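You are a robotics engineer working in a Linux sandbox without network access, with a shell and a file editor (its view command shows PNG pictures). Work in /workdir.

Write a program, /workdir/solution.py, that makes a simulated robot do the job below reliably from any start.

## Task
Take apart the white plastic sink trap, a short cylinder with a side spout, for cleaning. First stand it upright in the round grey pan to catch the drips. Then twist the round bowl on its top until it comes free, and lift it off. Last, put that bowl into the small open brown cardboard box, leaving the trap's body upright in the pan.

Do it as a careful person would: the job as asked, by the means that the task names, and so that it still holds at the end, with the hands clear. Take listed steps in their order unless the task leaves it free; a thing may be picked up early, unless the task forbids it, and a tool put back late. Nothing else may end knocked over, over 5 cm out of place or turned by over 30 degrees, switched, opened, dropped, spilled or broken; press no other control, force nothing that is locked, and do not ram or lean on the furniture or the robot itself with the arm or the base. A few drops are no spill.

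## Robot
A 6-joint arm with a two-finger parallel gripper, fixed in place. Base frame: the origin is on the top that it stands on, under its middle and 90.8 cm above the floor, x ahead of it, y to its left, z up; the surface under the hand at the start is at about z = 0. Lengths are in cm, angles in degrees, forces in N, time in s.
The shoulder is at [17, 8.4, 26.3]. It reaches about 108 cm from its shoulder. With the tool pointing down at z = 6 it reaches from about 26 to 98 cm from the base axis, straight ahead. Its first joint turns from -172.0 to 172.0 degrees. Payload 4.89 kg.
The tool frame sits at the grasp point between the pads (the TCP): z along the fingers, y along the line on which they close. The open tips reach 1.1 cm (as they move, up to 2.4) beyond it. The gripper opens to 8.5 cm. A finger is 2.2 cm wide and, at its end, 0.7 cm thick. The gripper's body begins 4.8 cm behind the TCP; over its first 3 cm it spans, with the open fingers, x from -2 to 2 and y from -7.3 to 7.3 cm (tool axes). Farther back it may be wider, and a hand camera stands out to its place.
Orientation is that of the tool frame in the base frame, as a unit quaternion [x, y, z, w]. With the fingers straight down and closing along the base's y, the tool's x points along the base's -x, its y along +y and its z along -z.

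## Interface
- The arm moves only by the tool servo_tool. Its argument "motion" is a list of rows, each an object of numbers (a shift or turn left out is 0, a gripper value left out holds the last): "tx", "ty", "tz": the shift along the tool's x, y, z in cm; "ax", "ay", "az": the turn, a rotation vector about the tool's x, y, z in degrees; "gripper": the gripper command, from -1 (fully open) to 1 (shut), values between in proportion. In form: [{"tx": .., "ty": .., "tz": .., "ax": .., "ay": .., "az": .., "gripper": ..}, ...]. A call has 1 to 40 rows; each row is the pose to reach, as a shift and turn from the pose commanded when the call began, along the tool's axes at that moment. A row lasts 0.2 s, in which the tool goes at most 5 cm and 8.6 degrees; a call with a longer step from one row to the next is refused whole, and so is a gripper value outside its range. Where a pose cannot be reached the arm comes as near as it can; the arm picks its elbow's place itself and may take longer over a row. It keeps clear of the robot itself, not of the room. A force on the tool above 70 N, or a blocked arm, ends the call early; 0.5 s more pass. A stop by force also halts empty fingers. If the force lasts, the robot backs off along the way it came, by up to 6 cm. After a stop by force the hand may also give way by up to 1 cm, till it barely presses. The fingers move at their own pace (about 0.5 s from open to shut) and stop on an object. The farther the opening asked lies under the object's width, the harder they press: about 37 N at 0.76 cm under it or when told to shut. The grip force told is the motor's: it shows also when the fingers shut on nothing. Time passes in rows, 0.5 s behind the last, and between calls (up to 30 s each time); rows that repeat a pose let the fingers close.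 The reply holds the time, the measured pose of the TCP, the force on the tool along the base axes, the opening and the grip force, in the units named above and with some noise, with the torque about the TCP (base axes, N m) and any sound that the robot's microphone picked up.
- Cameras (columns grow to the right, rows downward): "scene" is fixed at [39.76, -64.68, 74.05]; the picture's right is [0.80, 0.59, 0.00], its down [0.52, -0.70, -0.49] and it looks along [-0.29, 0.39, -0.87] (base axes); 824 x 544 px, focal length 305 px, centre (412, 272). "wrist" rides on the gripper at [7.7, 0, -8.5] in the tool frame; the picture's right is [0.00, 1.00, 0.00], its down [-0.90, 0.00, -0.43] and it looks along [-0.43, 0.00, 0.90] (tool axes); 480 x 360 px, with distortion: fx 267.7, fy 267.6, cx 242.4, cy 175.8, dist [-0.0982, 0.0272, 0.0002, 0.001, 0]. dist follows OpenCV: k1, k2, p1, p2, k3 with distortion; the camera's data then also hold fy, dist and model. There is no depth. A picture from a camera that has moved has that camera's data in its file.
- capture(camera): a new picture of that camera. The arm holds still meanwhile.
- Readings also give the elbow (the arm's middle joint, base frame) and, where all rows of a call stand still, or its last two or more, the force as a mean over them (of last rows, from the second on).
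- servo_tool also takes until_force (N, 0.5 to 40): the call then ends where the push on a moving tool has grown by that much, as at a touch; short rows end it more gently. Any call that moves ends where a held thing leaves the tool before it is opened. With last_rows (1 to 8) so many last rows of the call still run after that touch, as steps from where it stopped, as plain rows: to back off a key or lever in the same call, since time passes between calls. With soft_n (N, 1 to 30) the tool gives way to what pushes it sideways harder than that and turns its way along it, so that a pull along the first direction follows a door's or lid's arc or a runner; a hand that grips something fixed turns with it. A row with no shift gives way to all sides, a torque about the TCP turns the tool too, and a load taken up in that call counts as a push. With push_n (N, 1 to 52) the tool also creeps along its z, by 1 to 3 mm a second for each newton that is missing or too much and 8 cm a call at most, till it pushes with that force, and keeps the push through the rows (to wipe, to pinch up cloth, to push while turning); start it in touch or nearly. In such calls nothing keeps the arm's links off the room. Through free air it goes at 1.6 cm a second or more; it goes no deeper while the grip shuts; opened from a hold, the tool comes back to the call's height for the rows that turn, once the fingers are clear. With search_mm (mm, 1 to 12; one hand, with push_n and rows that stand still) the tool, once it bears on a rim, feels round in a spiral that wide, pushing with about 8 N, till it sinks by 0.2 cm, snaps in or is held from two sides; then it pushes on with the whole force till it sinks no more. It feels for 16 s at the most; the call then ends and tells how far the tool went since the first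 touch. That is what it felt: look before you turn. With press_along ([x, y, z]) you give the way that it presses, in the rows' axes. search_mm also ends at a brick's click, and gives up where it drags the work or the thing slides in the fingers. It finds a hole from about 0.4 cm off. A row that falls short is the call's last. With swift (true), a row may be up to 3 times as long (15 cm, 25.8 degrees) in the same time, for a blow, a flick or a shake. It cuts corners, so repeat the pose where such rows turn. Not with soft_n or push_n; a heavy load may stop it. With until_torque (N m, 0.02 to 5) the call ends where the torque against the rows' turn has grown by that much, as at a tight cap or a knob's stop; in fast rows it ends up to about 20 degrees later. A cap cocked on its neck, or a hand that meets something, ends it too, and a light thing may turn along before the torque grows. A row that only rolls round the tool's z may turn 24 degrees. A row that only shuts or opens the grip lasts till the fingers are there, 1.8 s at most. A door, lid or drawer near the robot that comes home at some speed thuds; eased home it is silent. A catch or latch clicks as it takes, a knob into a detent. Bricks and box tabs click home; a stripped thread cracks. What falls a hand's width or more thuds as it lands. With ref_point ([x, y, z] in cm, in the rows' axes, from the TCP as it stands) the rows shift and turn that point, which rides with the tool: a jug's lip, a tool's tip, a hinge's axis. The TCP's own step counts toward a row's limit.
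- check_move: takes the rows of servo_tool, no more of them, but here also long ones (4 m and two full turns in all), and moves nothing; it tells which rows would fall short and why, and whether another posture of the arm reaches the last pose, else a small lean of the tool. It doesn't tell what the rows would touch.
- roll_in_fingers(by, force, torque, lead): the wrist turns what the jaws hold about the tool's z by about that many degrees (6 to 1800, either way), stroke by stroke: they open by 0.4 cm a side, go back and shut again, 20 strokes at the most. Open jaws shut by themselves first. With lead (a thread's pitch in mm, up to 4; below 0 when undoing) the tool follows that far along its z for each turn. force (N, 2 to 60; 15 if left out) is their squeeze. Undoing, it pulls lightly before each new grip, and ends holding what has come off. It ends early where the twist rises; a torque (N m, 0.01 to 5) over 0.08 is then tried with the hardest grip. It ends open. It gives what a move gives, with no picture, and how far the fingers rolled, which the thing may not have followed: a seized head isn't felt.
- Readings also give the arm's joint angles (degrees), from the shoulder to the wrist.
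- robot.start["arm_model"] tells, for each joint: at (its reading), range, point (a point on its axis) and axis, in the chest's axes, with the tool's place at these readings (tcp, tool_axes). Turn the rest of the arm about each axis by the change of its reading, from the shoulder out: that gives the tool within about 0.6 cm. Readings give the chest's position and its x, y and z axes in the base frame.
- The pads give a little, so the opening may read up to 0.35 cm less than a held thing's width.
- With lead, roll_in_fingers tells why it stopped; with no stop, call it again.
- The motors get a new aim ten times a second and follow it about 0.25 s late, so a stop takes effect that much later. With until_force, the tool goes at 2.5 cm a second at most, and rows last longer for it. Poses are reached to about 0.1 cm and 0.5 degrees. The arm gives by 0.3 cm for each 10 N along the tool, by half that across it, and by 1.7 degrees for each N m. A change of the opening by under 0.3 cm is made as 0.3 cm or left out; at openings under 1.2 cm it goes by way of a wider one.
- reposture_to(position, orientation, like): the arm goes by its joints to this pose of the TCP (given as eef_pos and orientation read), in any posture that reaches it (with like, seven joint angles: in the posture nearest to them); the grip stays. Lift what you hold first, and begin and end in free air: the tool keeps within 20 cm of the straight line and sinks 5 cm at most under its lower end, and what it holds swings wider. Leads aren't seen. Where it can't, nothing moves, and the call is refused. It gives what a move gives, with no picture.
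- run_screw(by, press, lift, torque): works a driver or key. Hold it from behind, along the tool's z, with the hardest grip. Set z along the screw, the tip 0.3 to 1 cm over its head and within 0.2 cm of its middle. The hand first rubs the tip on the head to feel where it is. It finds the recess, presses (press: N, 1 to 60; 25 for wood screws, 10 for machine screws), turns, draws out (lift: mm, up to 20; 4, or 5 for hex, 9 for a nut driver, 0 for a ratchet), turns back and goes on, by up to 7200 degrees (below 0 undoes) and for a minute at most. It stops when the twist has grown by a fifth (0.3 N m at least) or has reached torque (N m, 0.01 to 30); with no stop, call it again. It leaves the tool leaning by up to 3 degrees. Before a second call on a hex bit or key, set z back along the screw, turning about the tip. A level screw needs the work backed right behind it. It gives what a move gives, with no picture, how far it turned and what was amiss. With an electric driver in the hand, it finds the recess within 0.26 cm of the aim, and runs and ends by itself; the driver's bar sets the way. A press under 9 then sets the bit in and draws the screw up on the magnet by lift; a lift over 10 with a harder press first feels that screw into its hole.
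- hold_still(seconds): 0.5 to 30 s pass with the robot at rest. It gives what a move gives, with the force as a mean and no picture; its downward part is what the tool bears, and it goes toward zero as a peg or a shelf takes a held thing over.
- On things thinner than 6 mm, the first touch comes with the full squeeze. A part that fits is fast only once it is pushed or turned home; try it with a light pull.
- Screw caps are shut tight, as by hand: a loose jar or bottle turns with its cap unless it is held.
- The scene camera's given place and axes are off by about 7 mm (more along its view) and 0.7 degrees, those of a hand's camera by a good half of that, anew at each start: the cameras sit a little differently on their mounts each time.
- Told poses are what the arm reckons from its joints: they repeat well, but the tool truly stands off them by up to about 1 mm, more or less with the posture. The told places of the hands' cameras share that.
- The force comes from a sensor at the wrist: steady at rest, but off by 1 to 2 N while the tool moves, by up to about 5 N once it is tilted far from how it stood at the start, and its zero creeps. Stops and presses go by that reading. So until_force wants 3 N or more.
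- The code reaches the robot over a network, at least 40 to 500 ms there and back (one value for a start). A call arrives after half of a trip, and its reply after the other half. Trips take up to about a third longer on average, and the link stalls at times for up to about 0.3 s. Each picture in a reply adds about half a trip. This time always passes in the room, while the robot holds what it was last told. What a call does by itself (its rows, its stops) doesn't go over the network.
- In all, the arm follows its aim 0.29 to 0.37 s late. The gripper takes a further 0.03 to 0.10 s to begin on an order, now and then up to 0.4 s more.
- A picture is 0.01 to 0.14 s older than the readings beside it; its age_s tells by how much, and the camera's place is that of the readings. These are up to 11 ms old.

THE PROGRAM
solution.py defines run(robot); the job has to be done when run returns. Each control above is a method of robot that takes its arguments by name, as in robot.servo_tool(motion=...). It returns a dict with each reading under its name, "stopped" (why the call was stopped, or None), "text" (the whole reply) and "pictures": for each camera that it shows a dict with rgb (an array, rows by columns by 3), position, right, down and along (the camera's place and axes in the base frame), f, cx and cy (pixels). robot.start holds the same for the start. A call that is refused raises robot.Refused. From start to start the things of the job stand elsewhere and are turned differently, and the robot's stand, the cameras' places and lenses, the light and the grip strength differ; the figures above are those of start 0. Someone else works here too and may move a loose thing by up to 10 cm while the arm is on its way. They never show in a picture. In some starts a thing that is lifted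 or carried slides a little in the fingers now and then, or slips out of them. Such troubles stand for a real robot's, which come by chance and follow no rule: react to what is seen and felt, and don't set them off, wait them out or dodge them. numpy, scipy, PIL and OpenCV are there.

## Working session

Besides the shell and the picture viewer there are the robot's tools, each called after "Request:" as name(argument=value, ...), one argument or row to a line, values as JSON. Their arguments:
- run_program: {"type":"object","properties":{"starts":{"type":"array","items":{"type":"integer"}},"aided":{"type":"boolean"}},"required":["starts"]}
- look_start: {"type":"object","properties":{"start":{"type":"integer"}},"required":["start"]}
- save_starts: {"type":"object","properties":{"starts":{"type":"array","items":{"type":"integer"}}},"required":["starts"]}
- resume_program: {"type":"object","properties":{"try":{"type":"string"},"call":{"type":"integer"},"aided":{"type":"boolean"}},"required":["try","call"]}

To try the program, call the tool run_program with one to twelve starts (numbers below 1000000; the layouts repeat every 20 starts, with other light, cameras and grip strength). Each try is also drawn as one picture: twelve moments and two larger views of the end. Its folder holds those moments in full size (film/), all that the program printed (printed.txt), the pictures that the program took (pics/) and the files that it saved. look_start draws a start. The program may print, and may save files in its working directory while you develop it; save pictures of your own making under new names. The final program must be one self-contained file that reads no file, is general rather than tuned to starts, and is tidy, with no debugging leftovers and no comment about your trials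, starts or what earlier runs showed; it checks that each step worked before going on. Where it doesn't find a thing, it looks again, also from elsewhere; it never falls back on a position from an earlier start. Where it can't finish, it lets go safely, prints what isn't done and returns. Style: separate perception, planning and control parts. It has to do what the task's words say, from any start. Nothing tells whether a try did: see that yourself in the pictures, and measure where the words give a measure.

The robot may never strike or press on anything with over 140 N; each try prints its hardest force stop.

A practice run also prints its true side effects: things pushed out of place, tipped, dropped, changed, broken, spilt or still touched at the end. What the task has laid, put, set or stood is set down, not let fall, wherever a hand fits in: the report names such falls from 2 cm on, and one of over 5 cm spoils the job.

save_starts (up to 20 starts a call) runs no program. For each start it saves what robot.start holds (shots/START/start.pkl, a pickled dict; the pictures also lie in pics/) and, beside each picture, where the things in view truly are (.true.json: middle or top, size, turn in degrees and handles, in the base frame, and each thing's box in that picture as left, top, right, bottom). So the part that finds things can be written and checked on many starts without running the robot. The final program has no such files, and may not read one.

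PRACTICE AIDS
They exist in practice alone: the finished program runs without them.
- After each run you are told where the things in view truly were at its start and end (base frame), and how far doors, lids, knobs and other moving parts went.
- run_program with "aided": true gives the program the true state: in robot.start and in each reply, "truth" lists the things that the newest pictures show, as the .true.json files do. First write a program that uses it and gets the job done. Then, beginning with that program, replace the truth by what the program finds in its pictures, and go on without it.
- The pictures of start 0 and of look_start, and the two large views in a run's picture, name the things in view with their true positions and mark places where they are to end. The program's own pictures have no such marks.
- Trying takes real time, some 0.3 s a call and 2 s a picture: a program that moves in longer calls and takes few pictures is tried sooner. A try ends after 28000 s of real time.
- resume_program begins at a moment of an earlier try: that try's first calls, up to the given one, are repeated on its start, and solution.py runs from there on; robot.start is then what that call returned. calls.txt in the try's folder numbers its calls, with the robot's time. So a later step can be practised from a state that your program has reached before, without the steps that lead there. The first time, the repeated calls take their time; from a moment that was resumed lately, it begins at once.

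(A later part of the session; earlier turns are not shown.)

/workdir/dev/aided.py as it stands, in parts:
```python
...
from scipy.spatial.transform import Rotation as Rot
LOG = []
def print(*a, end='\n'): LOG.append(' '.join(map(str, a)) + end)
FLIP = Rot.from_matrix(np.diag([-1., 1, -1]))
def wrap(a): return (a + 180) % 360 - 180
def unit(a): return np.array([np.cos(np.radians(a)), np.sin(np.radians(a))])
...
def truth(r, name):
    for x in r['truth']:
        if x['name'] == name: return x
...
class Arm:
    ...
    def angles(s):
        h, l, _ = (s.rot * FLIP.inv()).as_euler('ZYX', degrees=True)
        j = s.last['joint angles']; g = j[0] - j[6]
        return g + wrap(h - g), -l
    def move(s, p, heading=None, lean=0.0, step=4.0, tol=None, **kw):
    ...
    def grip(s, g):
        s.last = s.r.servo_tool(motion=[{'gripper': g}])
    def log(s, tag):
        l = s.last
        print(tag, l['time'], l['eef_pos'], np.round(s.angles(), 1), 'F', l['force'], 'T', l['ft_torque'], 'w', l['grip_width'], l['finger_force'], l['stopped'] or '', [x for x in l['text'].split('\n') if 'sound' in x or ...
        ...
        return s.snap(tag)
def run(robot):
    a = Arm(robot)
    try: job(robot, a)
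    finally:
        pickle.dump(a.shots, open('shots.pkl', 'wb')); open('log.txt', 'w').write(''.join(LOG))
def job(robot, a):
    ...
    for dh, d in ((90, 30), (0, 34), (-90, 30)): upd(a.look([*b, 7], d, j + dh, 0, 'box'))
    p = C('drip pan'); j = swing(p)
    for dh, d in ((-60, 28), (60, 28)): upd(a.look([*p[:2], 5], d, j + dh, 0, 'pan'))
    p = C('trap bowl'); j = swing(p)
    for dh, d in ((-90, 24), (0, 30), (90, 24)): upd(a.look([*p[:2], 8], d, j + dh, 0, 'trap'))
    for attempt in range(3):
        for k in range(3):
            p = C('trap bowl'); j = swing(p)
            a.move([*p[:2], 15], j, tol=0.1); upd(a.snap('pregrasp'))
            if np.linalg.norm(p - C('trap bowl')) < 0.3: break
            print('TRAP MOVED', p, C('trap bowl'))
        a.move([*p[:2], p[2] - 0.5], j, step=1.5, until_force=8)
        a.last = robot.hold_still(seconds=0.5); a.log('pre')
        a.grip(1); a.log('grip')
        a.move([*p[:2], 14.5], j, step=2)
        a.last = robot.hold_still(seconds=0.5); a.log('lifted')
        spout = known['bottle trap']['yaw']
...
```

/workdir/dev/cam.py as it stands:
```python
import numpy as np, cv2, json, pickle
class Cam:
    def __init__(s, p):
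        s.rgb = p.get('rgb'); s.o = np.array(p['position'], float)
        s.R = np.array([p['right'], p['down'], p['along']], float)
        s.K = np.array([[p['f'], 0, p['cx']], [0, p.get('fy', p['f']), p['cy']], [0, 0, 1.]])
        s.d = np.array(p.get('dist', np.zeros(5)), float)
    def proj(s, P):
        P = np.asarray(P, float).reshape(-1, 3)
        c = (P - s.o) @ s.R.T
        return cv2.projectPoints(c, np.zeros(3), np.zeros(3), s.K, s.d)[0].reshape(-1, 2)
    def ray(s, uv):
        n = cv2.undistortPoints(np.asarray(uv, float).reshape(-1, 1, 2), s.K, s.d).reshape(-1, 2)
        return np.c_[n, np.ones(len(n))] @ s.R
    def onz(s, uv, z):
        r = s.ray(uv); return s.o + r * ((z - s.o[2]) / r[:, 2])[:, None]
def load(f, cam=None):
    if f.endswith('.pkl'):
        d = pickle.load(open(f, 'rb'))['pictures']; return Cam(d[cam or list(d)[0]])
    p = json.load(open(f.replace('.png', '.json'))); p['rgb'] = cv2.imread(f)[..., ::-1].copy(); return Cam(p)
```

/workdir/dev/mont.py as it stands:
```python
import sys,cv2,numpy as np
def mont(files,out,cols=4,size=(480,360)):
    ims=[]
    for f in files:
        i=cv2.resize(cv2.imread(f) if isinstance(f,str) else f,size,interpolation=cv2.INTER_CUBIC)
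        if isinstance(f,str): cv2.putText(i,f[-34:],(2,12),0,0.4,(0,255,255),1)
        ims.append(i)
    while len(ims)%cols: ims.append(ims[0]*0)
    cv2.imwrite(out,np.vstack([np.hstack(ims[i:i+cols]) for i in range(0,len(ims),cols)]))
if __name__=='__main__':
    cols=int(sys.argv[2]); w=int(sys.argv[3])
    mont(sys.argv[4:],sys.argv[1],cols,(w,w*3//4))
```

```bash
cd /workdir; for d in runs/008_* runs/009_*; do echo "$d $(grep -h '^grip' $d/log.txt | head -1 | awk '{print $NF}') $(grep -h '^T ' $d/log.txt | sed 's/loose.*//')"; grep -h -A1 'LOST\|TIPPED' $d/log.txt | grep -v '^--'; grep -h 'MOVED\|left the tool' $d/log.txt | cut -c1-110; done
```

```text
runs/008_start10 41.1 T -0.47 F 48.5; T -0.21 F 48.2; T -0.07 F 51.8; 
runs/008_start2 21.5 T -0.45 F 49.1; T -0.18 F 49.2; T -0.11 F 49.8; 
runs/008_start3 24.0 T -0.48 F 48.1; T -0.32 F 50.0; T -0.12 F 50.4; 
runs/008_start4 24.8 T -0.42 F 48.9; T -0.28 F 51.8; T -0.15 F 49.1; 
runs/008_start5 35.8 T -0.46 F 48.8; T -0.3 F 50.7; T -0.08 F 47.3; 
runs/008_start6 22.1 T -0.48 F 49.9; T -0.27 F 50.0; T -0.11 F 53.5; 
runs/008_start7 42.4 T -0.46 F 48.6; T -0.28 F 51.0; T -0.11 F 51.4; 
LOST TRAP
        trap [78.3, -0.2, 3.5] -16.0 0 |  bowl [76.4, 0.4, 7.8] -16.0 0 | p pan [78.0, 20.0, 2.5] 0.0 0 | arton [70.8, 45.5, 6.6] 80.0 0
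LOST TRAP
        trap [74.9, 0.8, 3.5] 3.0 0 |  bowl [73.0, 0.7, 7.8] 3.0 0 | p pan [78.0, 20.0, 2.5] 0.0 0 | arton [70.8, 45.5, 6.6] 80.0 0
move [80.   0.  14.5] 45.9 [79.98, 0.04, 14.49] [-10.2   0. ] F [0.2, 0.1, -0.8] T [-0.01, 0.03, -0.01] w 0.0 
move [76.4  0.4 14.5] 72.0 [76.43, 0.42, 14.48] [-10.3  -0. ] F [0.0, -0.3, -0.6] T [0.06, 0.03, -0.01] w 0.23
runs/008_start8 30.6 T -0.47 F 49.7; T -0.26 F 49.2; T -0.1 F 52.2; 
runs/008_start9 36.3 T -0.48 F 50.2; T -0.31 F 52.1; T -0.11 F 51.6; 
runs/009_start11 26.9 T -0.45 F 49.8; T -0.26 F 50.1; T -0.1 F 50.6; 
runs/009_start12 24.9 T -0.44 F 49.2; T -0.3 F 49.3; T -0.11 F 52.9; 
runs/009_start13 42.4 T -0.49 F 50.3; T -0.33 F 49.8; T 0.01 F 51.8; 
LOST TRAP
        trap [56.3, -54.0, 3.5] -31.0 0 |  bowl [54.6, -53.0, 7.8] -31.0 0 | p pan [69.3, -41.0, 2.5] -45.0 0 | arton [64.4, -18.1, 6.6] -30.0 0
move [ 56.6 -56.5  14.5] 42.6 [56.64, -56.54, 14.41] [-58.4  -0.1] F [-0.6, 0.9, -0.1] T [-0.15, -0.06, -0.02]
runs/009_start14 26.9 T -0.48 F 50.2; T -0.27 F 50.7; T -0.1 F 44.2; 
runs/009_start15 34.5 T -0.46 F 47.4; T -0.29 F 50.2; T -0.11 F 49.6; 
runs/009_start16 19.8 T -0.4 F 47.8; T -0.14 F 43.6; 
runs/009_start17 30.5 T -0.47 F 49.0; T -0.33 F 50.4; T -0.15 F 50.1; 
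runs/009_start18 39.4 T -0.48 F 49.8; T -0.3 F 48.9; T -0.07 F 49.2; 
LOST TRAP
        trap [62.4, -47.6, 3.5] -11.0 0 |  bowl [60.5, -47.2, 7.8] -11.0 0 | p pan [70.2, -39.5, 2.5] -55.0 0 | arton [56.1, -18.3, 6.6] -67.0 0
move [ 67.9 -39.6  14.5] 47.8 [66.94, -41.01, 14.43] [-58.2   0.1] F [-0.3, 0.2, -0.3] T [-0.01, -0.05, 0.0] w
PAN MOVED [ 69.3 -41.    2.5] [ 70.2 -39.5   2.5]
runs/009_start19 29.7 T -0.49 F 49.1; T -0.31 F 50.9; T -0.13 F 49.8; 
```

```bash
cd /workdir; cut -c1-170 runs/009_start16/log.txt; echo; cut -c1-170 runs/009_start18/log.txt | head -12; for d in runs/008_* runs/009_*; do echo "$d $(grep -h '^stroke\|^placed\|^push' $d/log.txt | sed 's/stopped.*//' | awk '{printf "%s z%s w%s | ", $1, $5, $(NF-1)}')"; done
```

```text
pre 40.6 [56.56, -56.47, 7.37] [-58.6  -0.1] F [-0.5, 0.6, 0.1] T [-0.08, -0.08, 0.01] w 8.53 0.0  
grip 42.4 [56.52, -56.51, 7.4] [-58.6  -0.1] F [-0.2, 1.0, 3.2] T [-0.09, 0.02, 0.02] w 6.95 19.8  
lifted 45.0 [56.62, -56.48, 14.38] [-58.5  -0.1] F [0.0, -0.1, -1.8] T [0.03, 0.0, -0.01] w 6.95 20.2  
        trap [69.3, -41.0, 10.6] -45.0 0 |  bowl [67.9, -39.6, 14.9] -45.0 0 | p pan [69.3, -41.0, 2.5] -45.0 0 | arton [47.1, -10.2, 6.6] 54.0 0
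move [ 67.9 -39.6   6.5] 51.9 [67.93, -39.54, 7.78] [-58.4  -0. ] F [0.2, -0.4, -0.9] T [0.07, 0.03, 0.01] w 6.95 19.8 stopped in row 16: the force on the tool changed by
down 51.9 [67.93, -39.54, 7.78] [-58.4  -0. ] F [0.2, -0.4, -0.9] T [0.07, 0.03, 0.01] w 6.95 19.8 stopped in row 16: the force on the tool changed by as much as was aske
push 55.0 [68.21, -39.79, 6.99] [-58.1   1.4] F [-7.8, 6.5, 51.1] T [0.29, -0.6, 0.16] w 7.24 19.1  
T -0.4 F 47.8; T -0.14 F 43.6; loose 58.2 [68.46, -39.89, 6.52] [-34.4   1. ] F [3.7, 2.0, 43.6] T [0.05, 0.1, -0.14] w 7.88 16.3  
        trap [70.2, -40.9, 3.9] -32.0 0 |  bowl [68.5, -39.9, 8.2] -24.0 0 | p pan [69.3, -41.0, 2.5] -45.0 0 | arton [47.1, -10.2, 6.6] 54.0 0
        trap [69.7, -40.6, 3.9] -31.0 0 |  bowl [68.0, -39.6, 8.2] -23.0 0 | p pan [69.3, -41.0, 2.5] -45.0 0 | arton [47.1, -10.2, 6.6] 54.0 0
stroke 75.0 [68.18, -39.71, 8.9] [96.2 -0.2] F [0.3, 0.5, 13.6] T [0.03, 0.0, -0.22] w 6.8 20.1  
        trap [67.9, -41.6, 3.9] -94.0 0 |  bowl [68.0, -39.6, 8.2] -84.0 0 | p pan [66.7, -40.7, 2.5] 68.0 0 | arton [47.1, -10.2, 6.6] 54.0 0
stroke 94.3 [68.07, -39.72, 9.81] [36.  -0.1] F [1.0, 0.0, 12.7] T [-0.01, 0.09, -0.27] w 6.95 19.3  
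move [ 68.  -39.6  10.8] 95.6 [67.93, -39.5, 10.06] [36.8 -0. ] F [0.1, 0.0, 0.3] T [0.0, -0.02, 0.0] w 6.95 19.9  
lift0 96.7 [67.94, -39.51, 10.08] [36.8 -0. ] F [0.2, -0.3, 0.3] T [0.05, -0.01, 0.0] w 6.95 19.8  
lift1 99.1 [67.99, -39.59, 12.98] [36.8 -0. ] F [-0.2, 0.2, -1.8] T [-0.03, -0.04, -0.02] w 6.95 19.6  
        trap [66.4, -38.3, 7.1] 143.0 0 |  bowl [67.9, -39.5, 11.3] 154.0 0 | p pan [68.0, -37.3, 2.5] 171.0 0 | arton [47.1, -10.2, 6.6] 54.0 0
        trap [46.0, -10.5, 13.1] 160.0 0 |  bowl [47.9, -11.2, 17.4] 171.0 0 | p pan [68.0, -37.3, 2.5] 171.0 0 | arton [47.1, -10.2, 6.6] 54.0 0
move [ 47.9 -11.2   3.8] 107.3 [47.98, -11.25, 10.72] [54.  0.] F [0.2, 0.1, -0.6] T [-0.03, -0.03, 0.01] w 6.95 19.9 stopped in row 19: the force on the tool changed by 
placed 107.3 [47.98, -11.25, 10.72] [54.  0.] F [0.2, 0.1, -0.6] T [-0.03, -0.03, 0.01] w 6.95 19.9 stopped in row 19: the force on the tool changed by as much as was ask
open 108.6 [47.97, -11.25, 10.73] [54.  0.] F [0.0, 0.0, 0.4] T [0.02, -0.01, 0.01] w 7.67 0.1  
        trap [46.1, -10.5, 4.8] 160.0 0 |  bowl [47.9, -11.2, 9.1] 171.0 0 | p pan [68.0, -37.3, 2.5] 171.0 0 | arton [47.0, -10.1, 6.6] 54.0 0

pre 40.6 [56.6, -56.51, 7.33] [-58.5   0.2] F [-0.2, 0.6, 0.5] T [-0.08, -0.02, 0.01] w 8.5 0.2  
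grip 42.5 [56.61, -56.51, 7.36] [-58.5   0.2] F [-0.2, 1.2, 2.8] T [-0.06, 0.0, 0.02] w 6.94 39.4  
lifted 45.9 [56.61, -56.45, 14.46] [-58.4   0.1] F [-0.5, 0.0, -2.0] T [-0.02, -0.08, -0.01] w 6.71 39.7  
move [ 67.9 -39.6  14.5] 47.8 [66.94, -41.01, 14.43] [-58.2   0.1] F [-0.3, 0.2, -0.3] T [-0.01, -0.05, 0.0] w 0.0 31.1 stopped in row 6: the held thing left the tool; th
        trap [62.5, -50.1, 3.8] -55.0 13 |  bowl [61.9, -49.4, 8.4] -55.0 13 | p pan [70.2, -39.5, 2.5] -55.0 0 | arton [56.1, -18.3, 6.6] -67.0 0
PAN MOVED [ 69.3 -41.    2.5] [ 70.2 -39.5   2.5]
LOST TRAP
        trap [62.4, -47.6, 3.5] -11.0 0 |  bowl [60.5, -47.2, 7.8] -11.0 0 | p pan [70.2, -39.5, 2.5] -55.0 0 | arton [56.1, -18.3, 6.6] -67.0 0
pre 71.0 [60.52, -47.18, 7.3] [-51.4   0. ] F [-0.3, -0.2, 0.4] T [0.04, -0.04, 0.03] w 8.5 0.1  
grip 72.9 [60.52, -47.18, 7.34] [-51.7  -0. ] F [-0.5, 0.6, 3.0] T [0.01, -0.01, 0.0] w 6.94 39.3  
lifted 75.6 [60.52, -47.18, 14.46] [-51.7  -0. ] F [0.1, -0.1, -1.6] T [0.04, 0.04, 0.02] w 6.94 39.7  
        trap [70.1, -39.5, 10.6] -11.0 0 |  bowl [68.2, -39.1, 14.8] -11.0 0 | p pan [70.2, -39.2, 2.5] -55.0 0 | arton [56.1, -18.3, 6.6] -67.0 0
runs/008_start10 push z7.14] w7.04 | stroke z9.42] w6.97 | stroke z10.37] w6.87 | placed z5.46] w6.8 | 
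runs/008_start2 push z7.04] w7.15 | stroke z8.37] w6.96 | stroke z9.83] w6.8 | placed z4.88] w6.8 | 
runs/008_start3 push z7.08] w7.12 | stroke z8.79] w6.96 | stroke z9.81] w6.8 | placed z5.96] w6.8 | 
runs/008_start4 push z7.01] w7.18 | stroke z9.5] w6.94 | stroke z10.11] w6.79 | placed z6.2] w6.79 | 
runs/008_start5 push z7.12] w7.04 | stroke z9.47] w6.96 | stroke z10.32] w6.84 | placed z5.38] w6.84 | 
runs/008_start6 push z7.12] w7.08 | stroke z8.35] w6.96 | stroke z9.73] w6.8 | placed z6.14] w6.8 | 
runs/008_start7 push z7.15] w7.05 | stroke z9.47] w6.96 | stroke z10.35] w6.87 | placed z5.39] w6.87 | 
runs/008_start8 push z7.17] w6.99 | stroke z9.39] w6.95 | stroke z10.26] w6.84 | placed z5.79] w6.8 | 
runs/008_start9 push z7.16] w7.03 | stroke z9.51] w6.96 | stroke z10.34] w6.92 | placed z5.36] w6.92 | 
runs/009_start11 push z7.1] w7.04 | stroke z9.35] w6.97 | stroke z10.11] w6.88 | placed z5.14] w6.88 | 
runs/009_start12 push z7.09] w7.12 | stroke z9.36] w6.96 | stroke z10.29] w6.88 | placed z5.29] w6.88 | 
runs/009_start13 push z7.38] w6.87 | stroke z9.48] w6.8 | stroke z10.34] w6.92 | placed z5.39] w6.92 | 
runs/009_start14 push z7.07] w7.09 | stroke z9.43] w6.95 | stroke z10.21] w6.84 | placed z5.23] w6.84 | 
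runs/009_start15 push z7.07] w7.01 | stroke z9.54] w6.94 | stroke z10.27] w6.91 | placed z5.98] w6.78 | 
runs/009_start16 push z6.99] w7.24 | stroke z8.9] w6.8 | stroke z9.81] w6.95 | placed z10.72] w6.95 | 
runs/009_start17 push z7.1] w7.0 | stroke z9.43] w6.96 | stroke z10.15] w6.89 | placed z6.44] w6.79 | 
runs/009_start18 push z7.11] w6.98 | stroke z9.52] w6.83 | stroke z10.29] w6.94 | placed z5.33] w6.94 | 
runs/009_start19 push z7.21] w6.99 | stroke z9.53] w6.97 | stroke z10.34] w6.83 | placed z5.34] w6.8 | 
```

View /workdir/runs/009_start16/film.png

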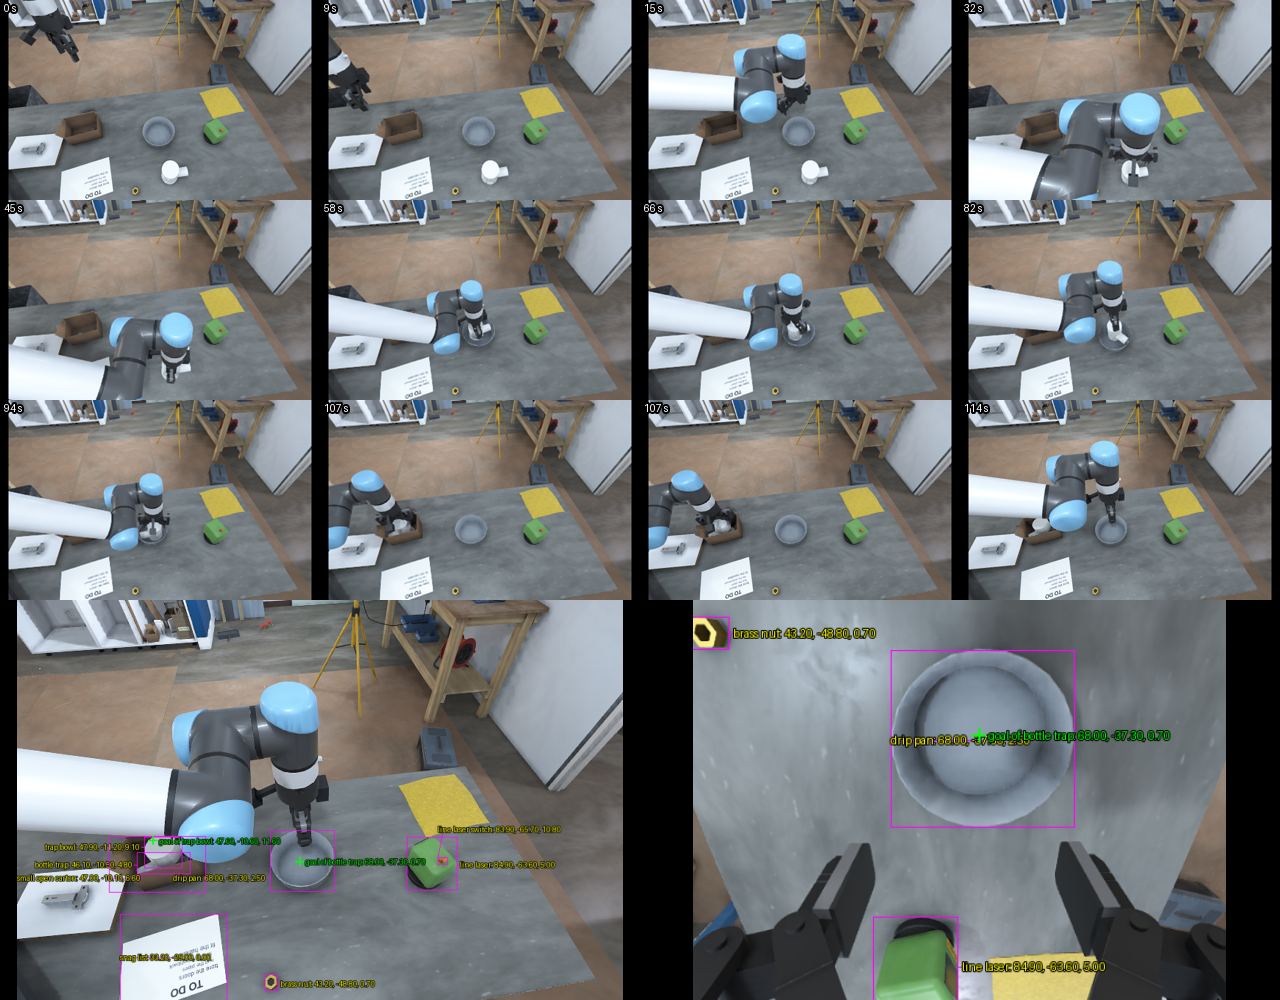

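```bash
cd /workdir; python3 - <<'EOF'
import pickle,glob,numpy as np
from scipy.spatial.transform import Rotation as Rot
for d in sorted(glob.glob('runs/00[789]_*')):
    S=pickle.load(open(d+'/shots.pkl','rb')); o=''
    for s in S:
        if s['tag'] in('overpan','lifted','overbox'):
            t=[x for x in s['truth'] if x['name']=='trap bowl']
            if t: o+=f" {s['tag']} {np.round(Rot.from_quat(s['quat']).inv().apply(np.array(t[0]['centre'])-s['pos']),1)} t{t[0]['tilt']} w{s['width']}"
    print(d[5:],o)
EOF
cat runs/009_start16/calls.txt | sed -n 18,34p | tr '\n' ';'
python3 - <<'EOF'
s=open('/workdir/dev/aided.py').read()
s=s[:s.index('def run(robot)')].replace("LOG = []\ndef print(*a, end='\\n'): LOG.append(' '.join(map(str, a)) + end)\n","")
open('/workdir/dev/lib.py','w').write(s)
EOF
cat dev/lib.py > solution.py; cat >> solution.py <<'EOF'
def run(robot):
    a = Arm(robot)
    p = np.array([56.6, -56.55]); H = -45; P = 32
    a.move([*p, 15], H, tol=0.1)
    a.move([*p, 7.4], H, step=1.5); a.grip(1); a.log('grip')
    a.move([*p, 14.5], H, step=2)
    q = np.array([69.3, -41]) - 2.1 * unit(-45)
    a.move([*q, 14.5], H, tol=0.1)
    a.move([*q, 6.5], H, step=0.5, until_force=4)
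    a.last = robot.servo_tool(motion=[{}] * 10, push_n=P); a.log('push')
    for i in range(10):
        a.last = robot.servo_tool(motion=[{'az': -4 * (k + 1)} for k in range(3)], push_n=P)
        r = robot.capture(camera='wrist')
        print(a.last['ft_torque'][2], a.last['force'], a.last['grip_width'], a.last['eef_pos'][2], round(a.angles()[0]), [(truth(r, n) or {}).get('yaw') for n in ('trap bowl', 'bottle trap', 'drip pan')], truth(r, 'drip pan')['centre'])
EOF
```

```text
007_start0  overpan [ 0.1 -0.  -0.3] t0 w6.97 lifted [-0.  -0.   1.8] t0 w6.91 overbox [ 0.  -0.   1.8] t0 w6.91
007_start1  overpan [-0.1 -0.1 -0.4] t0 w6.96 lifted [0.1 0.  1.8] t0 w6.86 overbox [0.1 0.1 1.8] t0 w6.86
007_start7  overpan [ -4.4 -18.9   6.8] t0 w0.0
008_start10  overpan [ 0.  -0.  -0.4] t1 w6.97 lifted [ 0.1 -0.1  1.9] t0 w6.87 overbox [-0.1 -0.   1.9] t1 w6.87
008_start2  overpan [-0.  -0.  -0.5] t0 w6.96 lifted [0.  0.  1.3] t0 w6.8 overbox [0.  0.  1.3] t0 w6.8
008_start3  overpan [-0.  -0.  -0.4] t0 w6.96 lifted [-0.  -0.   1.3] t0 w6.8 overbox [-0.   0.   2.5] t0 w6.8
008_start4  overpan [ 0.   0.1 -0.4] t1 w6.94 lifted [-0.   0.1  1.5] t1 w6.79 overbox [-0.  -0.1  2.7] t0 w6.79
008_start5  overpan [-0.   0.1 -0.4] t0 w6.96 lifted [-0.1  0.   1.7] t0 w6.84 overbox [-0.  -0.1  1.8] t0 w6.84
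008_start6  overpan [-0.  -0.1 -0.4] t0 w6.96 lifted [ 0.1 -0.   1.2] t0 w6.8 overbox [-0.   0.1  1.9] t0 w6.8
008_start7  overpan [ 0.1 -0.  -0.4] t0 w6.96 lifted [ 0.  -0.   1.8] t0 w6.87 overbox [-0.   0.   1.9] t0 w6.87
008_start8  overpan [-0.1  0.  -0.4] t1 w6.95 lifted [-0.   0.   1.7] t1 w6.84 overbox [-0.  -0.1  2.2] t1 w6.8
008_start9  overpan [-0.   0.1 -0.4] t0 w6.96 lifted [0.  0.  1.8] t0 w6.92 overbox [ 0.  -0.   1.8] t0 w6.92
009_start11  overpan [ 0.   0.  -0.4] t0 w6.97 lifted [0.  0.  1.6] t0 w6.88 overbox [-0.  -0.   1.5] t0 w6.88
009_start12  overpan [ 0.1  0.1 -0.3] t0 w6.96 lifted [-0.1 -0.   1.8] t0 w6.88 overbox [-0.  -0.   1.8] t0 w6.88
009_start13  overpan [-0.1  0.  -0.4] t0 w6.8 lifted [0.1 0.  1.9] t0 w6.92 overbox [0.1 0.  1.8] t0 w6.92
009_start14  overpan [ 0.1 -0.1 -0.4] t1 w6.95 lifted [ 0.1 -0.   1.7] t0 w6.84 overbox [0.1 0.  1.7] t0 w6.84
009_start15  overpan [ 0.  -0.1 -0.4] t0 w6.94 lifted [ 0.1 -0.   1.8] t1 w6.91 overbox [-0.1 -0.   1.8] t0 w6.85
009_start16  overpan [-0.   0.  -0.4] t0 w6.95 lifted [0.  0.1 1.7] t0 w6.95 overbox [-0.   0.1  1.6] t0 w6.95
009_start17  overpan [ 0.1 -0.1 -0.5] t0 w6.96 lifted [ 0.1 -0.1  1.7] t1 w6.89 overbox [-0.   0.1  2.9] t0 w6.79
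009_start18  overpan [-4.5 -8.7  6. ] t13 w0.0 overpan [ 0.  -0.  -0.4] t0 w6.94 lifted [-0.  -0.   1.8] t0 w6.94 overbox [-0.1 -0.   1.7] t0 w6.94
009_start19  overpan [ 0.  -0.  -0.4] t0 w6.97 lifted [0.1 0.1 1.8] t0 w6.8 overbox [ 0.1 -0.   1.8] t0 w6.8
18 28.9 s capture;19 32.3 s servo_tool;20 32.4 s capture;21 35.7 s servo_tool;22 35.8 s capture;23 39.6 s servo_tool;24 40.6 s hold_still;25 42.4 s servo_tool;26 43.9 s servo_tool;27 45.0 s hold_still;28 46.9 s servo_tool;29 47.8 s servo_tool;30 48.1 s capture;31 51.9 s servo_tool;32 55.0 s servo_tool;33 56.3 s servo_tool;34 58.2 s servo_tool;
```

Request:
run_program(
  starts=[16],
  aided=true,
)

```text
start 16: the program ran to its end; ended at 31 s after 27 calls; force stops 0; side effects: trap bowl is still touched; picture: runs/010_start16/film.png
truly, at the start (base frame, cm): bottle trap middle [58.0, -57.9, 3.5], turned -45.0 degrees; drip pan middle [69.3, -41.0, 2.5], turned -45.0 degrees; trap bowl middle [56.6, -56.5, 7.8], turned -45.0 degrees; small open carton middle [47.1, -10.2, 6.6], turned 54.0 degrees; hinge plate middle [49.9, -12.7, 0.9], turned 52.0 degrees; hinge plate middle [44.3, -9.6, 0.9], turned 54.0 degrees
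truly, at the end (base frame, cm): bottle trap middle [70.1, -39.5, 3.9], turned 9.0 degrees; drip pan middle [69.3, -41.0, 2.5], turned -45.0 degrees; trap bowl middle [68.2, -39.8, 8.2], turned 75.0 degrees; small open carton middle [47.1, -10.2, 6.6], turned 54.0 degrees; brass nut middle [43.2, -48.8, 0.7], turned -45.0 degrees; line laser middle [84.9, -63.6, 5.0], turned 155.0 degrees; line laser switch middle [83.9, -65.7, 10.8], turned to -0.0 degrees (shut 0.0, open 50.0); snag list middle [33.2, -29.0, 0.0], its own corners [[46.1, -28.8, 0.0], [28.9, -16.8, 0.1], [20.3, -29.1, 0.0], [37.5, -41.1, 0.0]], 100% lying open
truly, parts that move: line laser switch turns from 0 (shut) to 50 (open) degrees: -0 at the start, -0 to -0 on the way, -0 at the end
grip 7.2 [56.54, -56.57, 7.44] [-44.7  -0.1] F [0.5, 0.1, 0.5] T [-0.02, 0.05, 0.02] w 6.8 19.4  
move [ 67.8 -39.5   6.5] 14.4 [67.9, -39.58, 7.82] [-44.7   0.3] F [-0.6, 0.1, -1.3] T [0.0, -0.07, 0.0] w 6.8 19.7 stopped in row 16: the force on the tool changed by as much as was asked; the commanded pose now lies on the row's line, as far along as the tool got 
push 17.1 [68.09, -39.71, 7.35] [-44.7   1.6] F [-4.5, 4.8, 31.6] T [-0.06, -0.2, 0.04] w 6.8 19.6  
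-0.33 [-0.3, -1.2, 30.1] 6.84 7.36 -34 [-34.0, -34.0, -45.0] [69.3, -41.0, 2.5]
-0.32 [2.7, -1.2, 29.6] 6.84 7.36 -22 [-22.0, -22.0, -45.0] [69.3, -41.0, 2.5]
-0.35 [1.3, -1.1, 31.5] 6.84 7.35 -10 [-10.0, -10.0, -45.0] [69.3, -41.0, 2.5]
-0.34 [2.2, 0.3, 30.2] 6.84 7.35 2 [2.0, 2.0, -45.0] [69.3, -41.0, 2.5]
-0.45 [0.3, 0.2, 32.3] 6.88 7.33 14 [14.0, 9.0, -45.0] [69.3, -41.0, 2.5]
-0.26 [0.9, 0.1, 30.1] 6.88 7.34 26 [26.0, 9.0, -45.0] [69.3, -41.0, 2.5]
-0.08 [1.1, -0.3, 29.2] 6.88 7.33 39 [39.0, 9.0, -45.0] [69.3, -41.0, 2.5]
-0.08 [2.3, 0.4, 31.7] 6.88 7.34 51 [51.0, 9.0, -45.0] [69.3, -41.0, 2.5]
-0.07 [2.5, -1.9, 30.0] 6.91 7.34 63 [63.0, 9.0, -45.0] [69.3, -41.0, 2.5]
-0.09 [2.5, -1.8, 29.8] 6.91 7.34 75 [75.0, 9.0, -45.0] [69.3, -41.0, 2.5]
```

```bash
cd /workdir; python3 - <<'EOF'
import sys; sys.path.insert(0,'dev')
from mont import *
import pickle
S=pickle.load(open('runs/008_start7/shots.pkl','rb'))
print([s['tag'] for s in S])
seen={}
ims=[]
for s in S:
    if s['cam']!='wrist' or s['tag']=='lost': continue
    seen[s['tag']]=seen.get(s['tag'],0)+1
    if s['tag'] in('pregrasp','inpan') and seen[s['tag']]>1: continue
    i=s['pic']['rgb'][...,::-1].copy(); cv2.putText(i,s['tag'],(2,14),0,.5,(0,255,255)); ims.append(i)
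mont(ims,'/tmp/m.png',5,(384,288))
EOF
```

```text
['survey', 'survey', 'box', 'box', 'box', 'pan', 'pan', 'trap', 'trap', 'trap', 'pregrasp', 'lost', 'lost', 'lost', 'lost', 'pregrasp', 'lost', 'lost', 'lost', 'lost', 'pregrasp', 'overpan', 'loose', 'inpan', 'inpan', 'lifted', 'overbox', 'placed', 'end', 'body']
```

View /tmp/m.png

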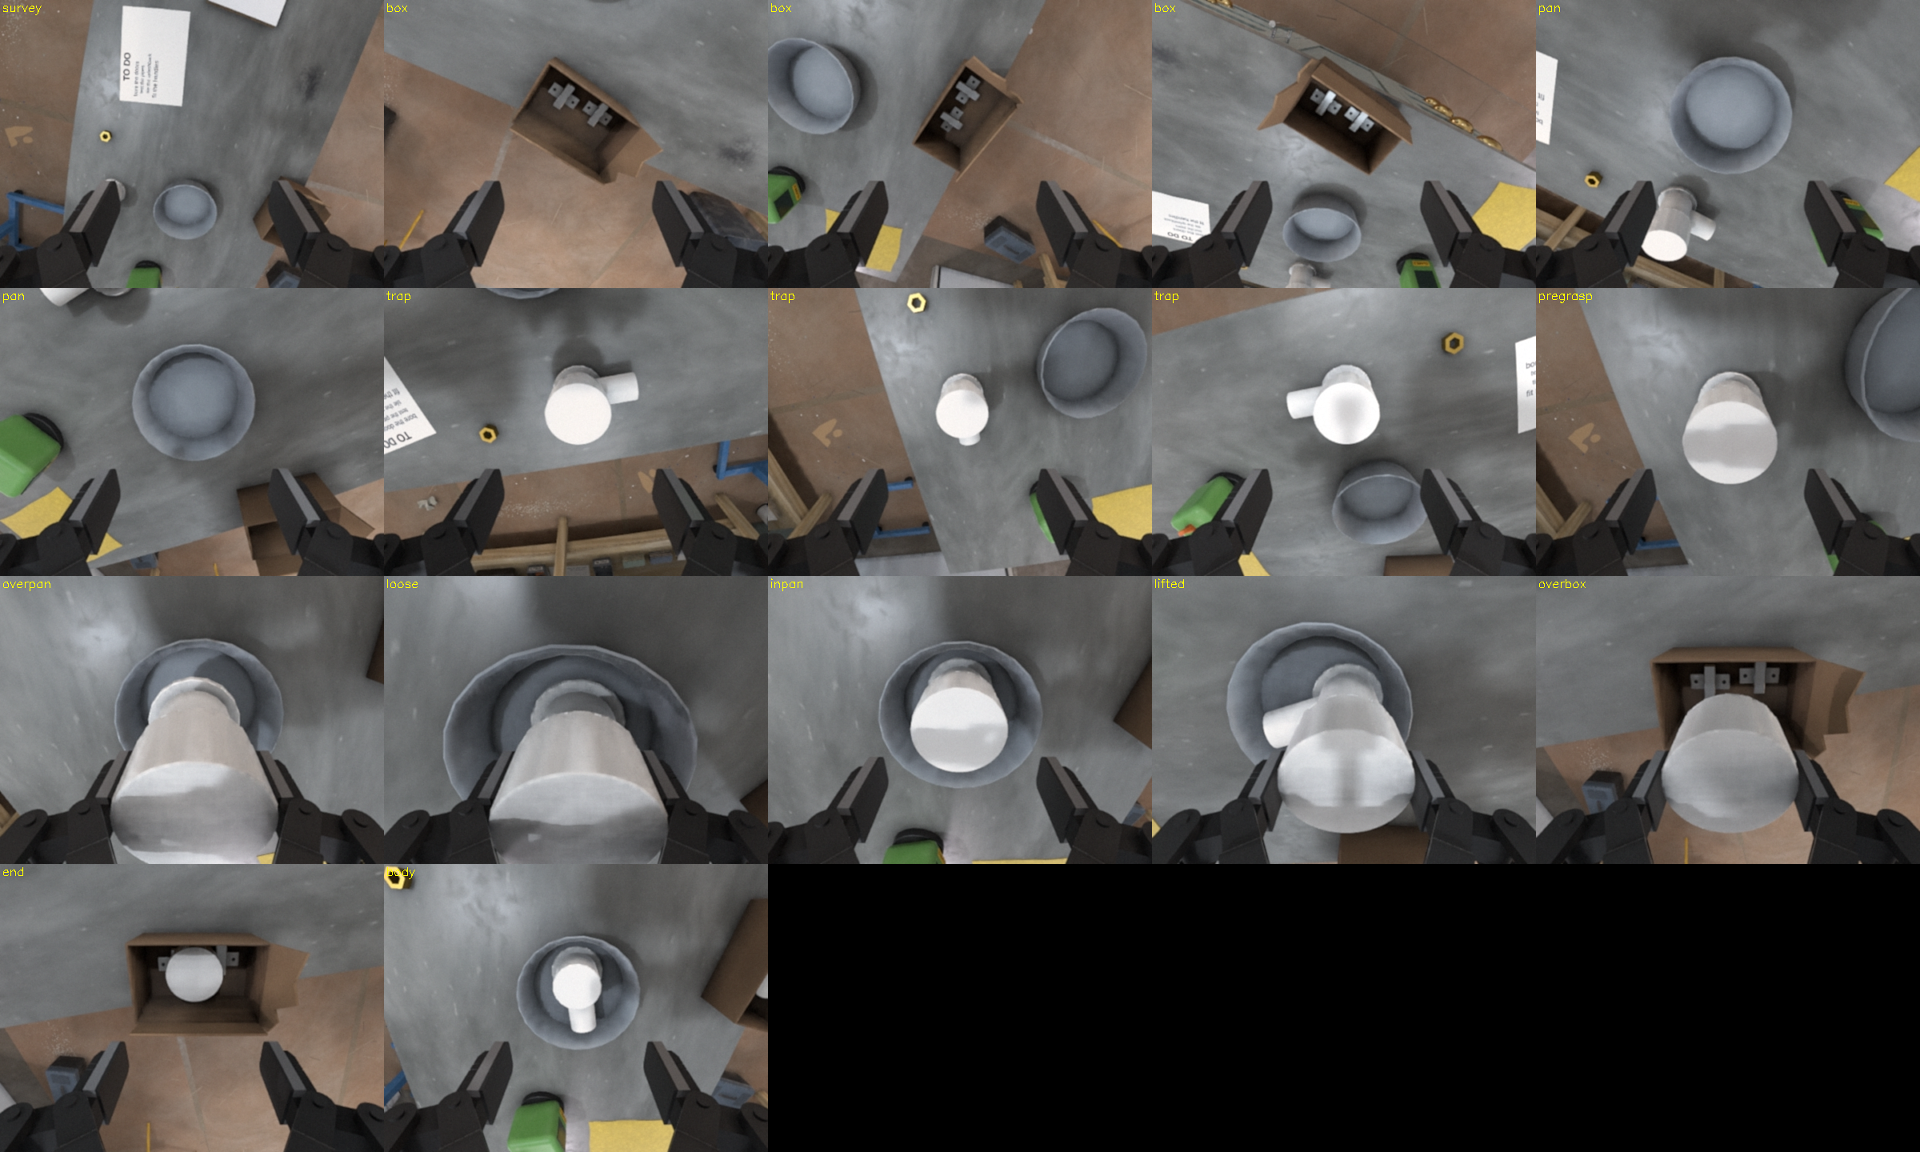

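```bash
mkdir -p /workdir/src && cd /workdir && cat > src/p1_geometry.py <<'EOF'
"""Take a sink trap apart: stand it in the pan, unscrew its bowl, put the bowl in the box.

Lengths are in cm, angles in degrees, forces in N and torques in N m, all in the base frame
unless a name says otherwise.
"""
from collections import namedtuple

import cv2
import numpy as np
from scipy.spatial import ConvexHull
from scipy.spatial.transform import Rotation

# ======================================================================================
# Geometry
# ======================================================================================

UP = np.array([0.0, 0.0, 1.0])


def wrap(angle):
    return (angle + 180.0) % 360.0 - 180.0


def toward(heading):
    """The level unit vector of a heading."""
    return np.array([np.cos(np.radians(heading)), np.sin(np.radians(heading)), 0.0])


def heading_of(vector):
    return np.degrees(np.arctan2(vector[1], vector[0]))


def at_height(point, z):
    return np.array([point[0], point[1], z])


def apart(a, b):
    """The level distance between two points."""
    return np.hypot(a[0] - b[0], a[1] - b[1])


def yawed(angle):
    return Rotation.from_euler("z", angle, degrees=True).as_matrix()


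class Pose(namedtuple("Pose", "origin axes")):
    """A frame: its origin, and its axes as the columns of a matrix."""

    def out(self, points):
        return np.asarray(points, float) @ self.axes.T + self.origin

    def into(self, points):
        return (np.asarray(points, float) - self.origin) @ self.axes

    def nudged(self, step):
        """Shifted by step[:3] and turned about its origin by the rotation vector step[3:]."""
        return Pose(self.origin + step[:3], cv2.Rodrigues(np.radians(step[3:]))[0] @ self.axes)

    @property
    def yaw(self):
        return heading_of(self.axes[:, 0])

    @property
    def tilt(self):
        return np.degrees(np.arccos(np.clip(self.axes[2, 2], -1.0, 1.0)))


def ring(radius, z, sides=24):
    angles = np.linspace(0.0, 2 * np.pi, sides, endpoint=False)
    return np.c_[radius * np.cos(angles), radius * np.sin(angles), np.full(sides, z)]


def drum(radius, bottom, top):
    return np.r_[ring(radius, bottom), ring(radius, top)]


def block(xs, ys, zs):
    return np.array([[x, y, z] for x in xs for y in ys for z in zs], float)


def sheet(corners, thickness):
    return np.r_[np.array(corners, float), np.add(corners, thickness)]


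class Shape:
    """A rigid thing as a union of convex parts, which can tell the edges that an eye sees."""

    def __init__(self, parts, outline_only, spacing=0.9):
        self.parts = parts
        self.outline_only = outline_only
        self.corners = np.vstack(parts)
        self.middle = (self.corners.min(0) + self.corners.max(0)) / 2
        self.planes, samples = [], []
        for part in parts:
            hull = ConvexHull(part)
            self.planes.append(np.unique(hull.equations.round(6), axis=0))
            for face, neighbours in enumerate(hull.neighbors):
                for k, other in enumerate(neighbours):
                    left, right = hull.equations[face, :3], hull.equations[other, :3]
                    if other < face or left @ right > 0.9999:
                        continue
                    a, b = part[np.delete(hull.simplices[face], k)]
                    length = np.linalg.norm(b - a)
                    count = int(np.ceil(length / spacing))
                    samples += [np.r_[a + (b - a) * (i + 0.5) / count, (b - a) / length, left, right]
                                for i in range(count) if length > 0.4]
        self.points, self.tangents, self.left, self.right = np.split(np.array(samples), 4, axis=1)
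        self.sharp = np.sum(self.left * self.right, axis=1) < 0.6

    def blocks(self, eye, points, farthest):
        """Which rays from the eye to the points meet a part within that share of their length."""
        hit = np.zeros(len(points), bool)
        for planes in self.planes:
            height = planes[:, :3] @ eye + planes[:, 3]
            slope = (points - eye) @ planes[:, :3].T + 1e-12
            crossing = -height / slope
            enter = np.where(slope < 0, crossing, 0.0).max(1)
            leave = np.where(slope > 0, crossing, np.inf).min(1)
            hit |= (enter < leave) & (enter < farthest)
        return hit

    def edges(self, eye):
        """Points and tangents of the edges seen from the eye, all in the shape's own frame.

        On the outline, the tangents run clockwise as the eye sees them.
        """
        sight = eye - self.points
        left, right = np.sum(self.left * sight, 1) > 0, np.sum(self.right * sight, 1) > 0
        keep = left != right
        if not self.outline_only:
            keep |= left & right & self.sharp
        points, tangents = self.points[keep], self.tangents[keep]
        outward = np.cross(sight[keep], tangents)
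        sense = np.sign(np.sum(outward * (self.left + self.right)[keep], 1))[:, None]
        if self.outline_only:
            outward *= sense / np.linalg.norm(outward, axis=1, keepdims=True)
            hidden = self.blocks(eye, points + 0.12 * outward, np.inf)
        else:
            hidden = self.blocks(eye, points + 0.03 * (self.left + self.right)[keep], 1.0)
        return points[~hidden], (tangents * sense)[~hidden]
EOF
cat > dev/shapes0.py <<'EOF'
def carton(hx=4.5,hy=7.25,t=0.35,H=9.0,fx=3.65,fz=12.7,fy=6.9,ty=8.85,tz=13.3,tx=4.3):
    a=hx-t/2;b=hx+t/2;c=hy-t/2;d=hy+t/2
    parts=[block((-b,-a),(-d,d),(0,H)),block((a,b),(-d,d),(0,H)),block((-b,b),(-d,-c),(0,H)),block((-b,b),(c,d),(0,H)),
      sheet([(a,-fy,H),(a,fy,H),(fx-t/2,fy,fz),(fx-t/2,-fy,fz)],(t,0,0.07))]
    lean=lambda z: c+(ty-hy)*(z-H)/(tz-H)
    for poly in ([(-tx,H),(0.1,H),(0.1,tz),(-2,12.7),(-tx,tz)],[(0.1,H),(tx,H),(tx,10.7),(1.8,10.7),(0.1,tz)]):
        parts.append(sheet([(x,lean(z),z) for x,z in poly],(0,t,-0.1)))
    return Shape(parts,False)
BODY_P=[drum(3.6,0,0.6),drum(2.8,0,7.0),drum(1.7,0,7.5)[:,[2,1,0]]+[0,0,3.25]]
TRAP=Shape(BODY_P+[drum(3.45,5.5,10)],True); BODY=Shape(BODY_P,True); BOWL=Shape([drum(3.45,5.5,10)],True)
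PAN=Shape([np.r_[ring(6.6,0),ring(7.9,5.1)]],False)
EOF
cat > dev/data.py <<'EOF'
import pickle,glob,numpy as np
def runs(pat='runs/00[789]_*'):
    for d in sorted(glob.glob(pat),key=lambda d:int(d.split('start')[1])):
        if d.endswith('007_start7'): continue
        yield int(d.split('start')[1]), pickle.load(open(d+'/shots.pkl','rb'))
def tpose(truth,name):
    T={t['name']:t for t in truth}
    u=lambda a: np.array([np.cos(np.radians(a)),np.sin(np.radians(a)),0])
    if name=='box' and 'small open carton' in T:
        t=T['small open carton']; return np.array([*t['centre'][:2],0])-0.8*u(t['yaw']+90),t['yaw']
    if name=='pan' and 'drip pan' in T:
        t=T['drip pan']; return np.array([*t['centre'][:2],0]),t['yaw']
    if name=='trap' and 'bottle trap' in T:
        t=T['bottle trap']; o=np.array([*t['centre'][:2],t['foot_top_z'][0]])-1.95*u(t['yaw'])
        if 'trap bowl' in T and np.hypot(*(o[:2]-T['trap bowl']['centre'][:2]))<0.4: o[:2]=(o[:2]+T['trap bowl']['centre'][:2])/2
        return o,t['yaw']
EOF
python3 - <<'EOF'
import sys; sys.path.insert(0,'dev')
exec(open('src/p1_geometry.py').read()); exec(open('dev/shapes0.py').read())
from cam import *; from data import *; from mont import mont
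BOX=carton()
ims=[]
for st,S in runs():
    if st not in (0,1,10): continue
    for s in S:
        if s['tag']=='box' or (st==10 and s['tag'] in('trap',)) :
            if st==10 and s['tag']=='box': continue
            c=Cam(s['pic']); n=s['tag']; o,yaw=tpose(s['truth'],n); P=Pose(o,yawed(yaw)); sh=dict(box=BOX,trap=TRAP,pan=PAN)[n]
            p,t=sh.edges(P.into(c.o)); uv=c.proj(P.out(p))
            im=((c.rgb[...,::-1]/255.)**0.7*255).astype(np.uint8); im=cv2.resize(im,None,fx=3,fy=3,interpolation=cv2.INTER_CUBIC)
            for q in uv: cv2.circle(im,tuple(np.round((q+.5)*3-.5).astype(int)),1,(0,255,0),-1)
            m=(uv.mean(0)*3).astype(int); ims.append(cv2.getRectSubPix(im,(560,480),tuple(map(float,m))))
mont(ims,'/tmp/m.png',3,(560,480))
EOF
```

```text
(no output)
```

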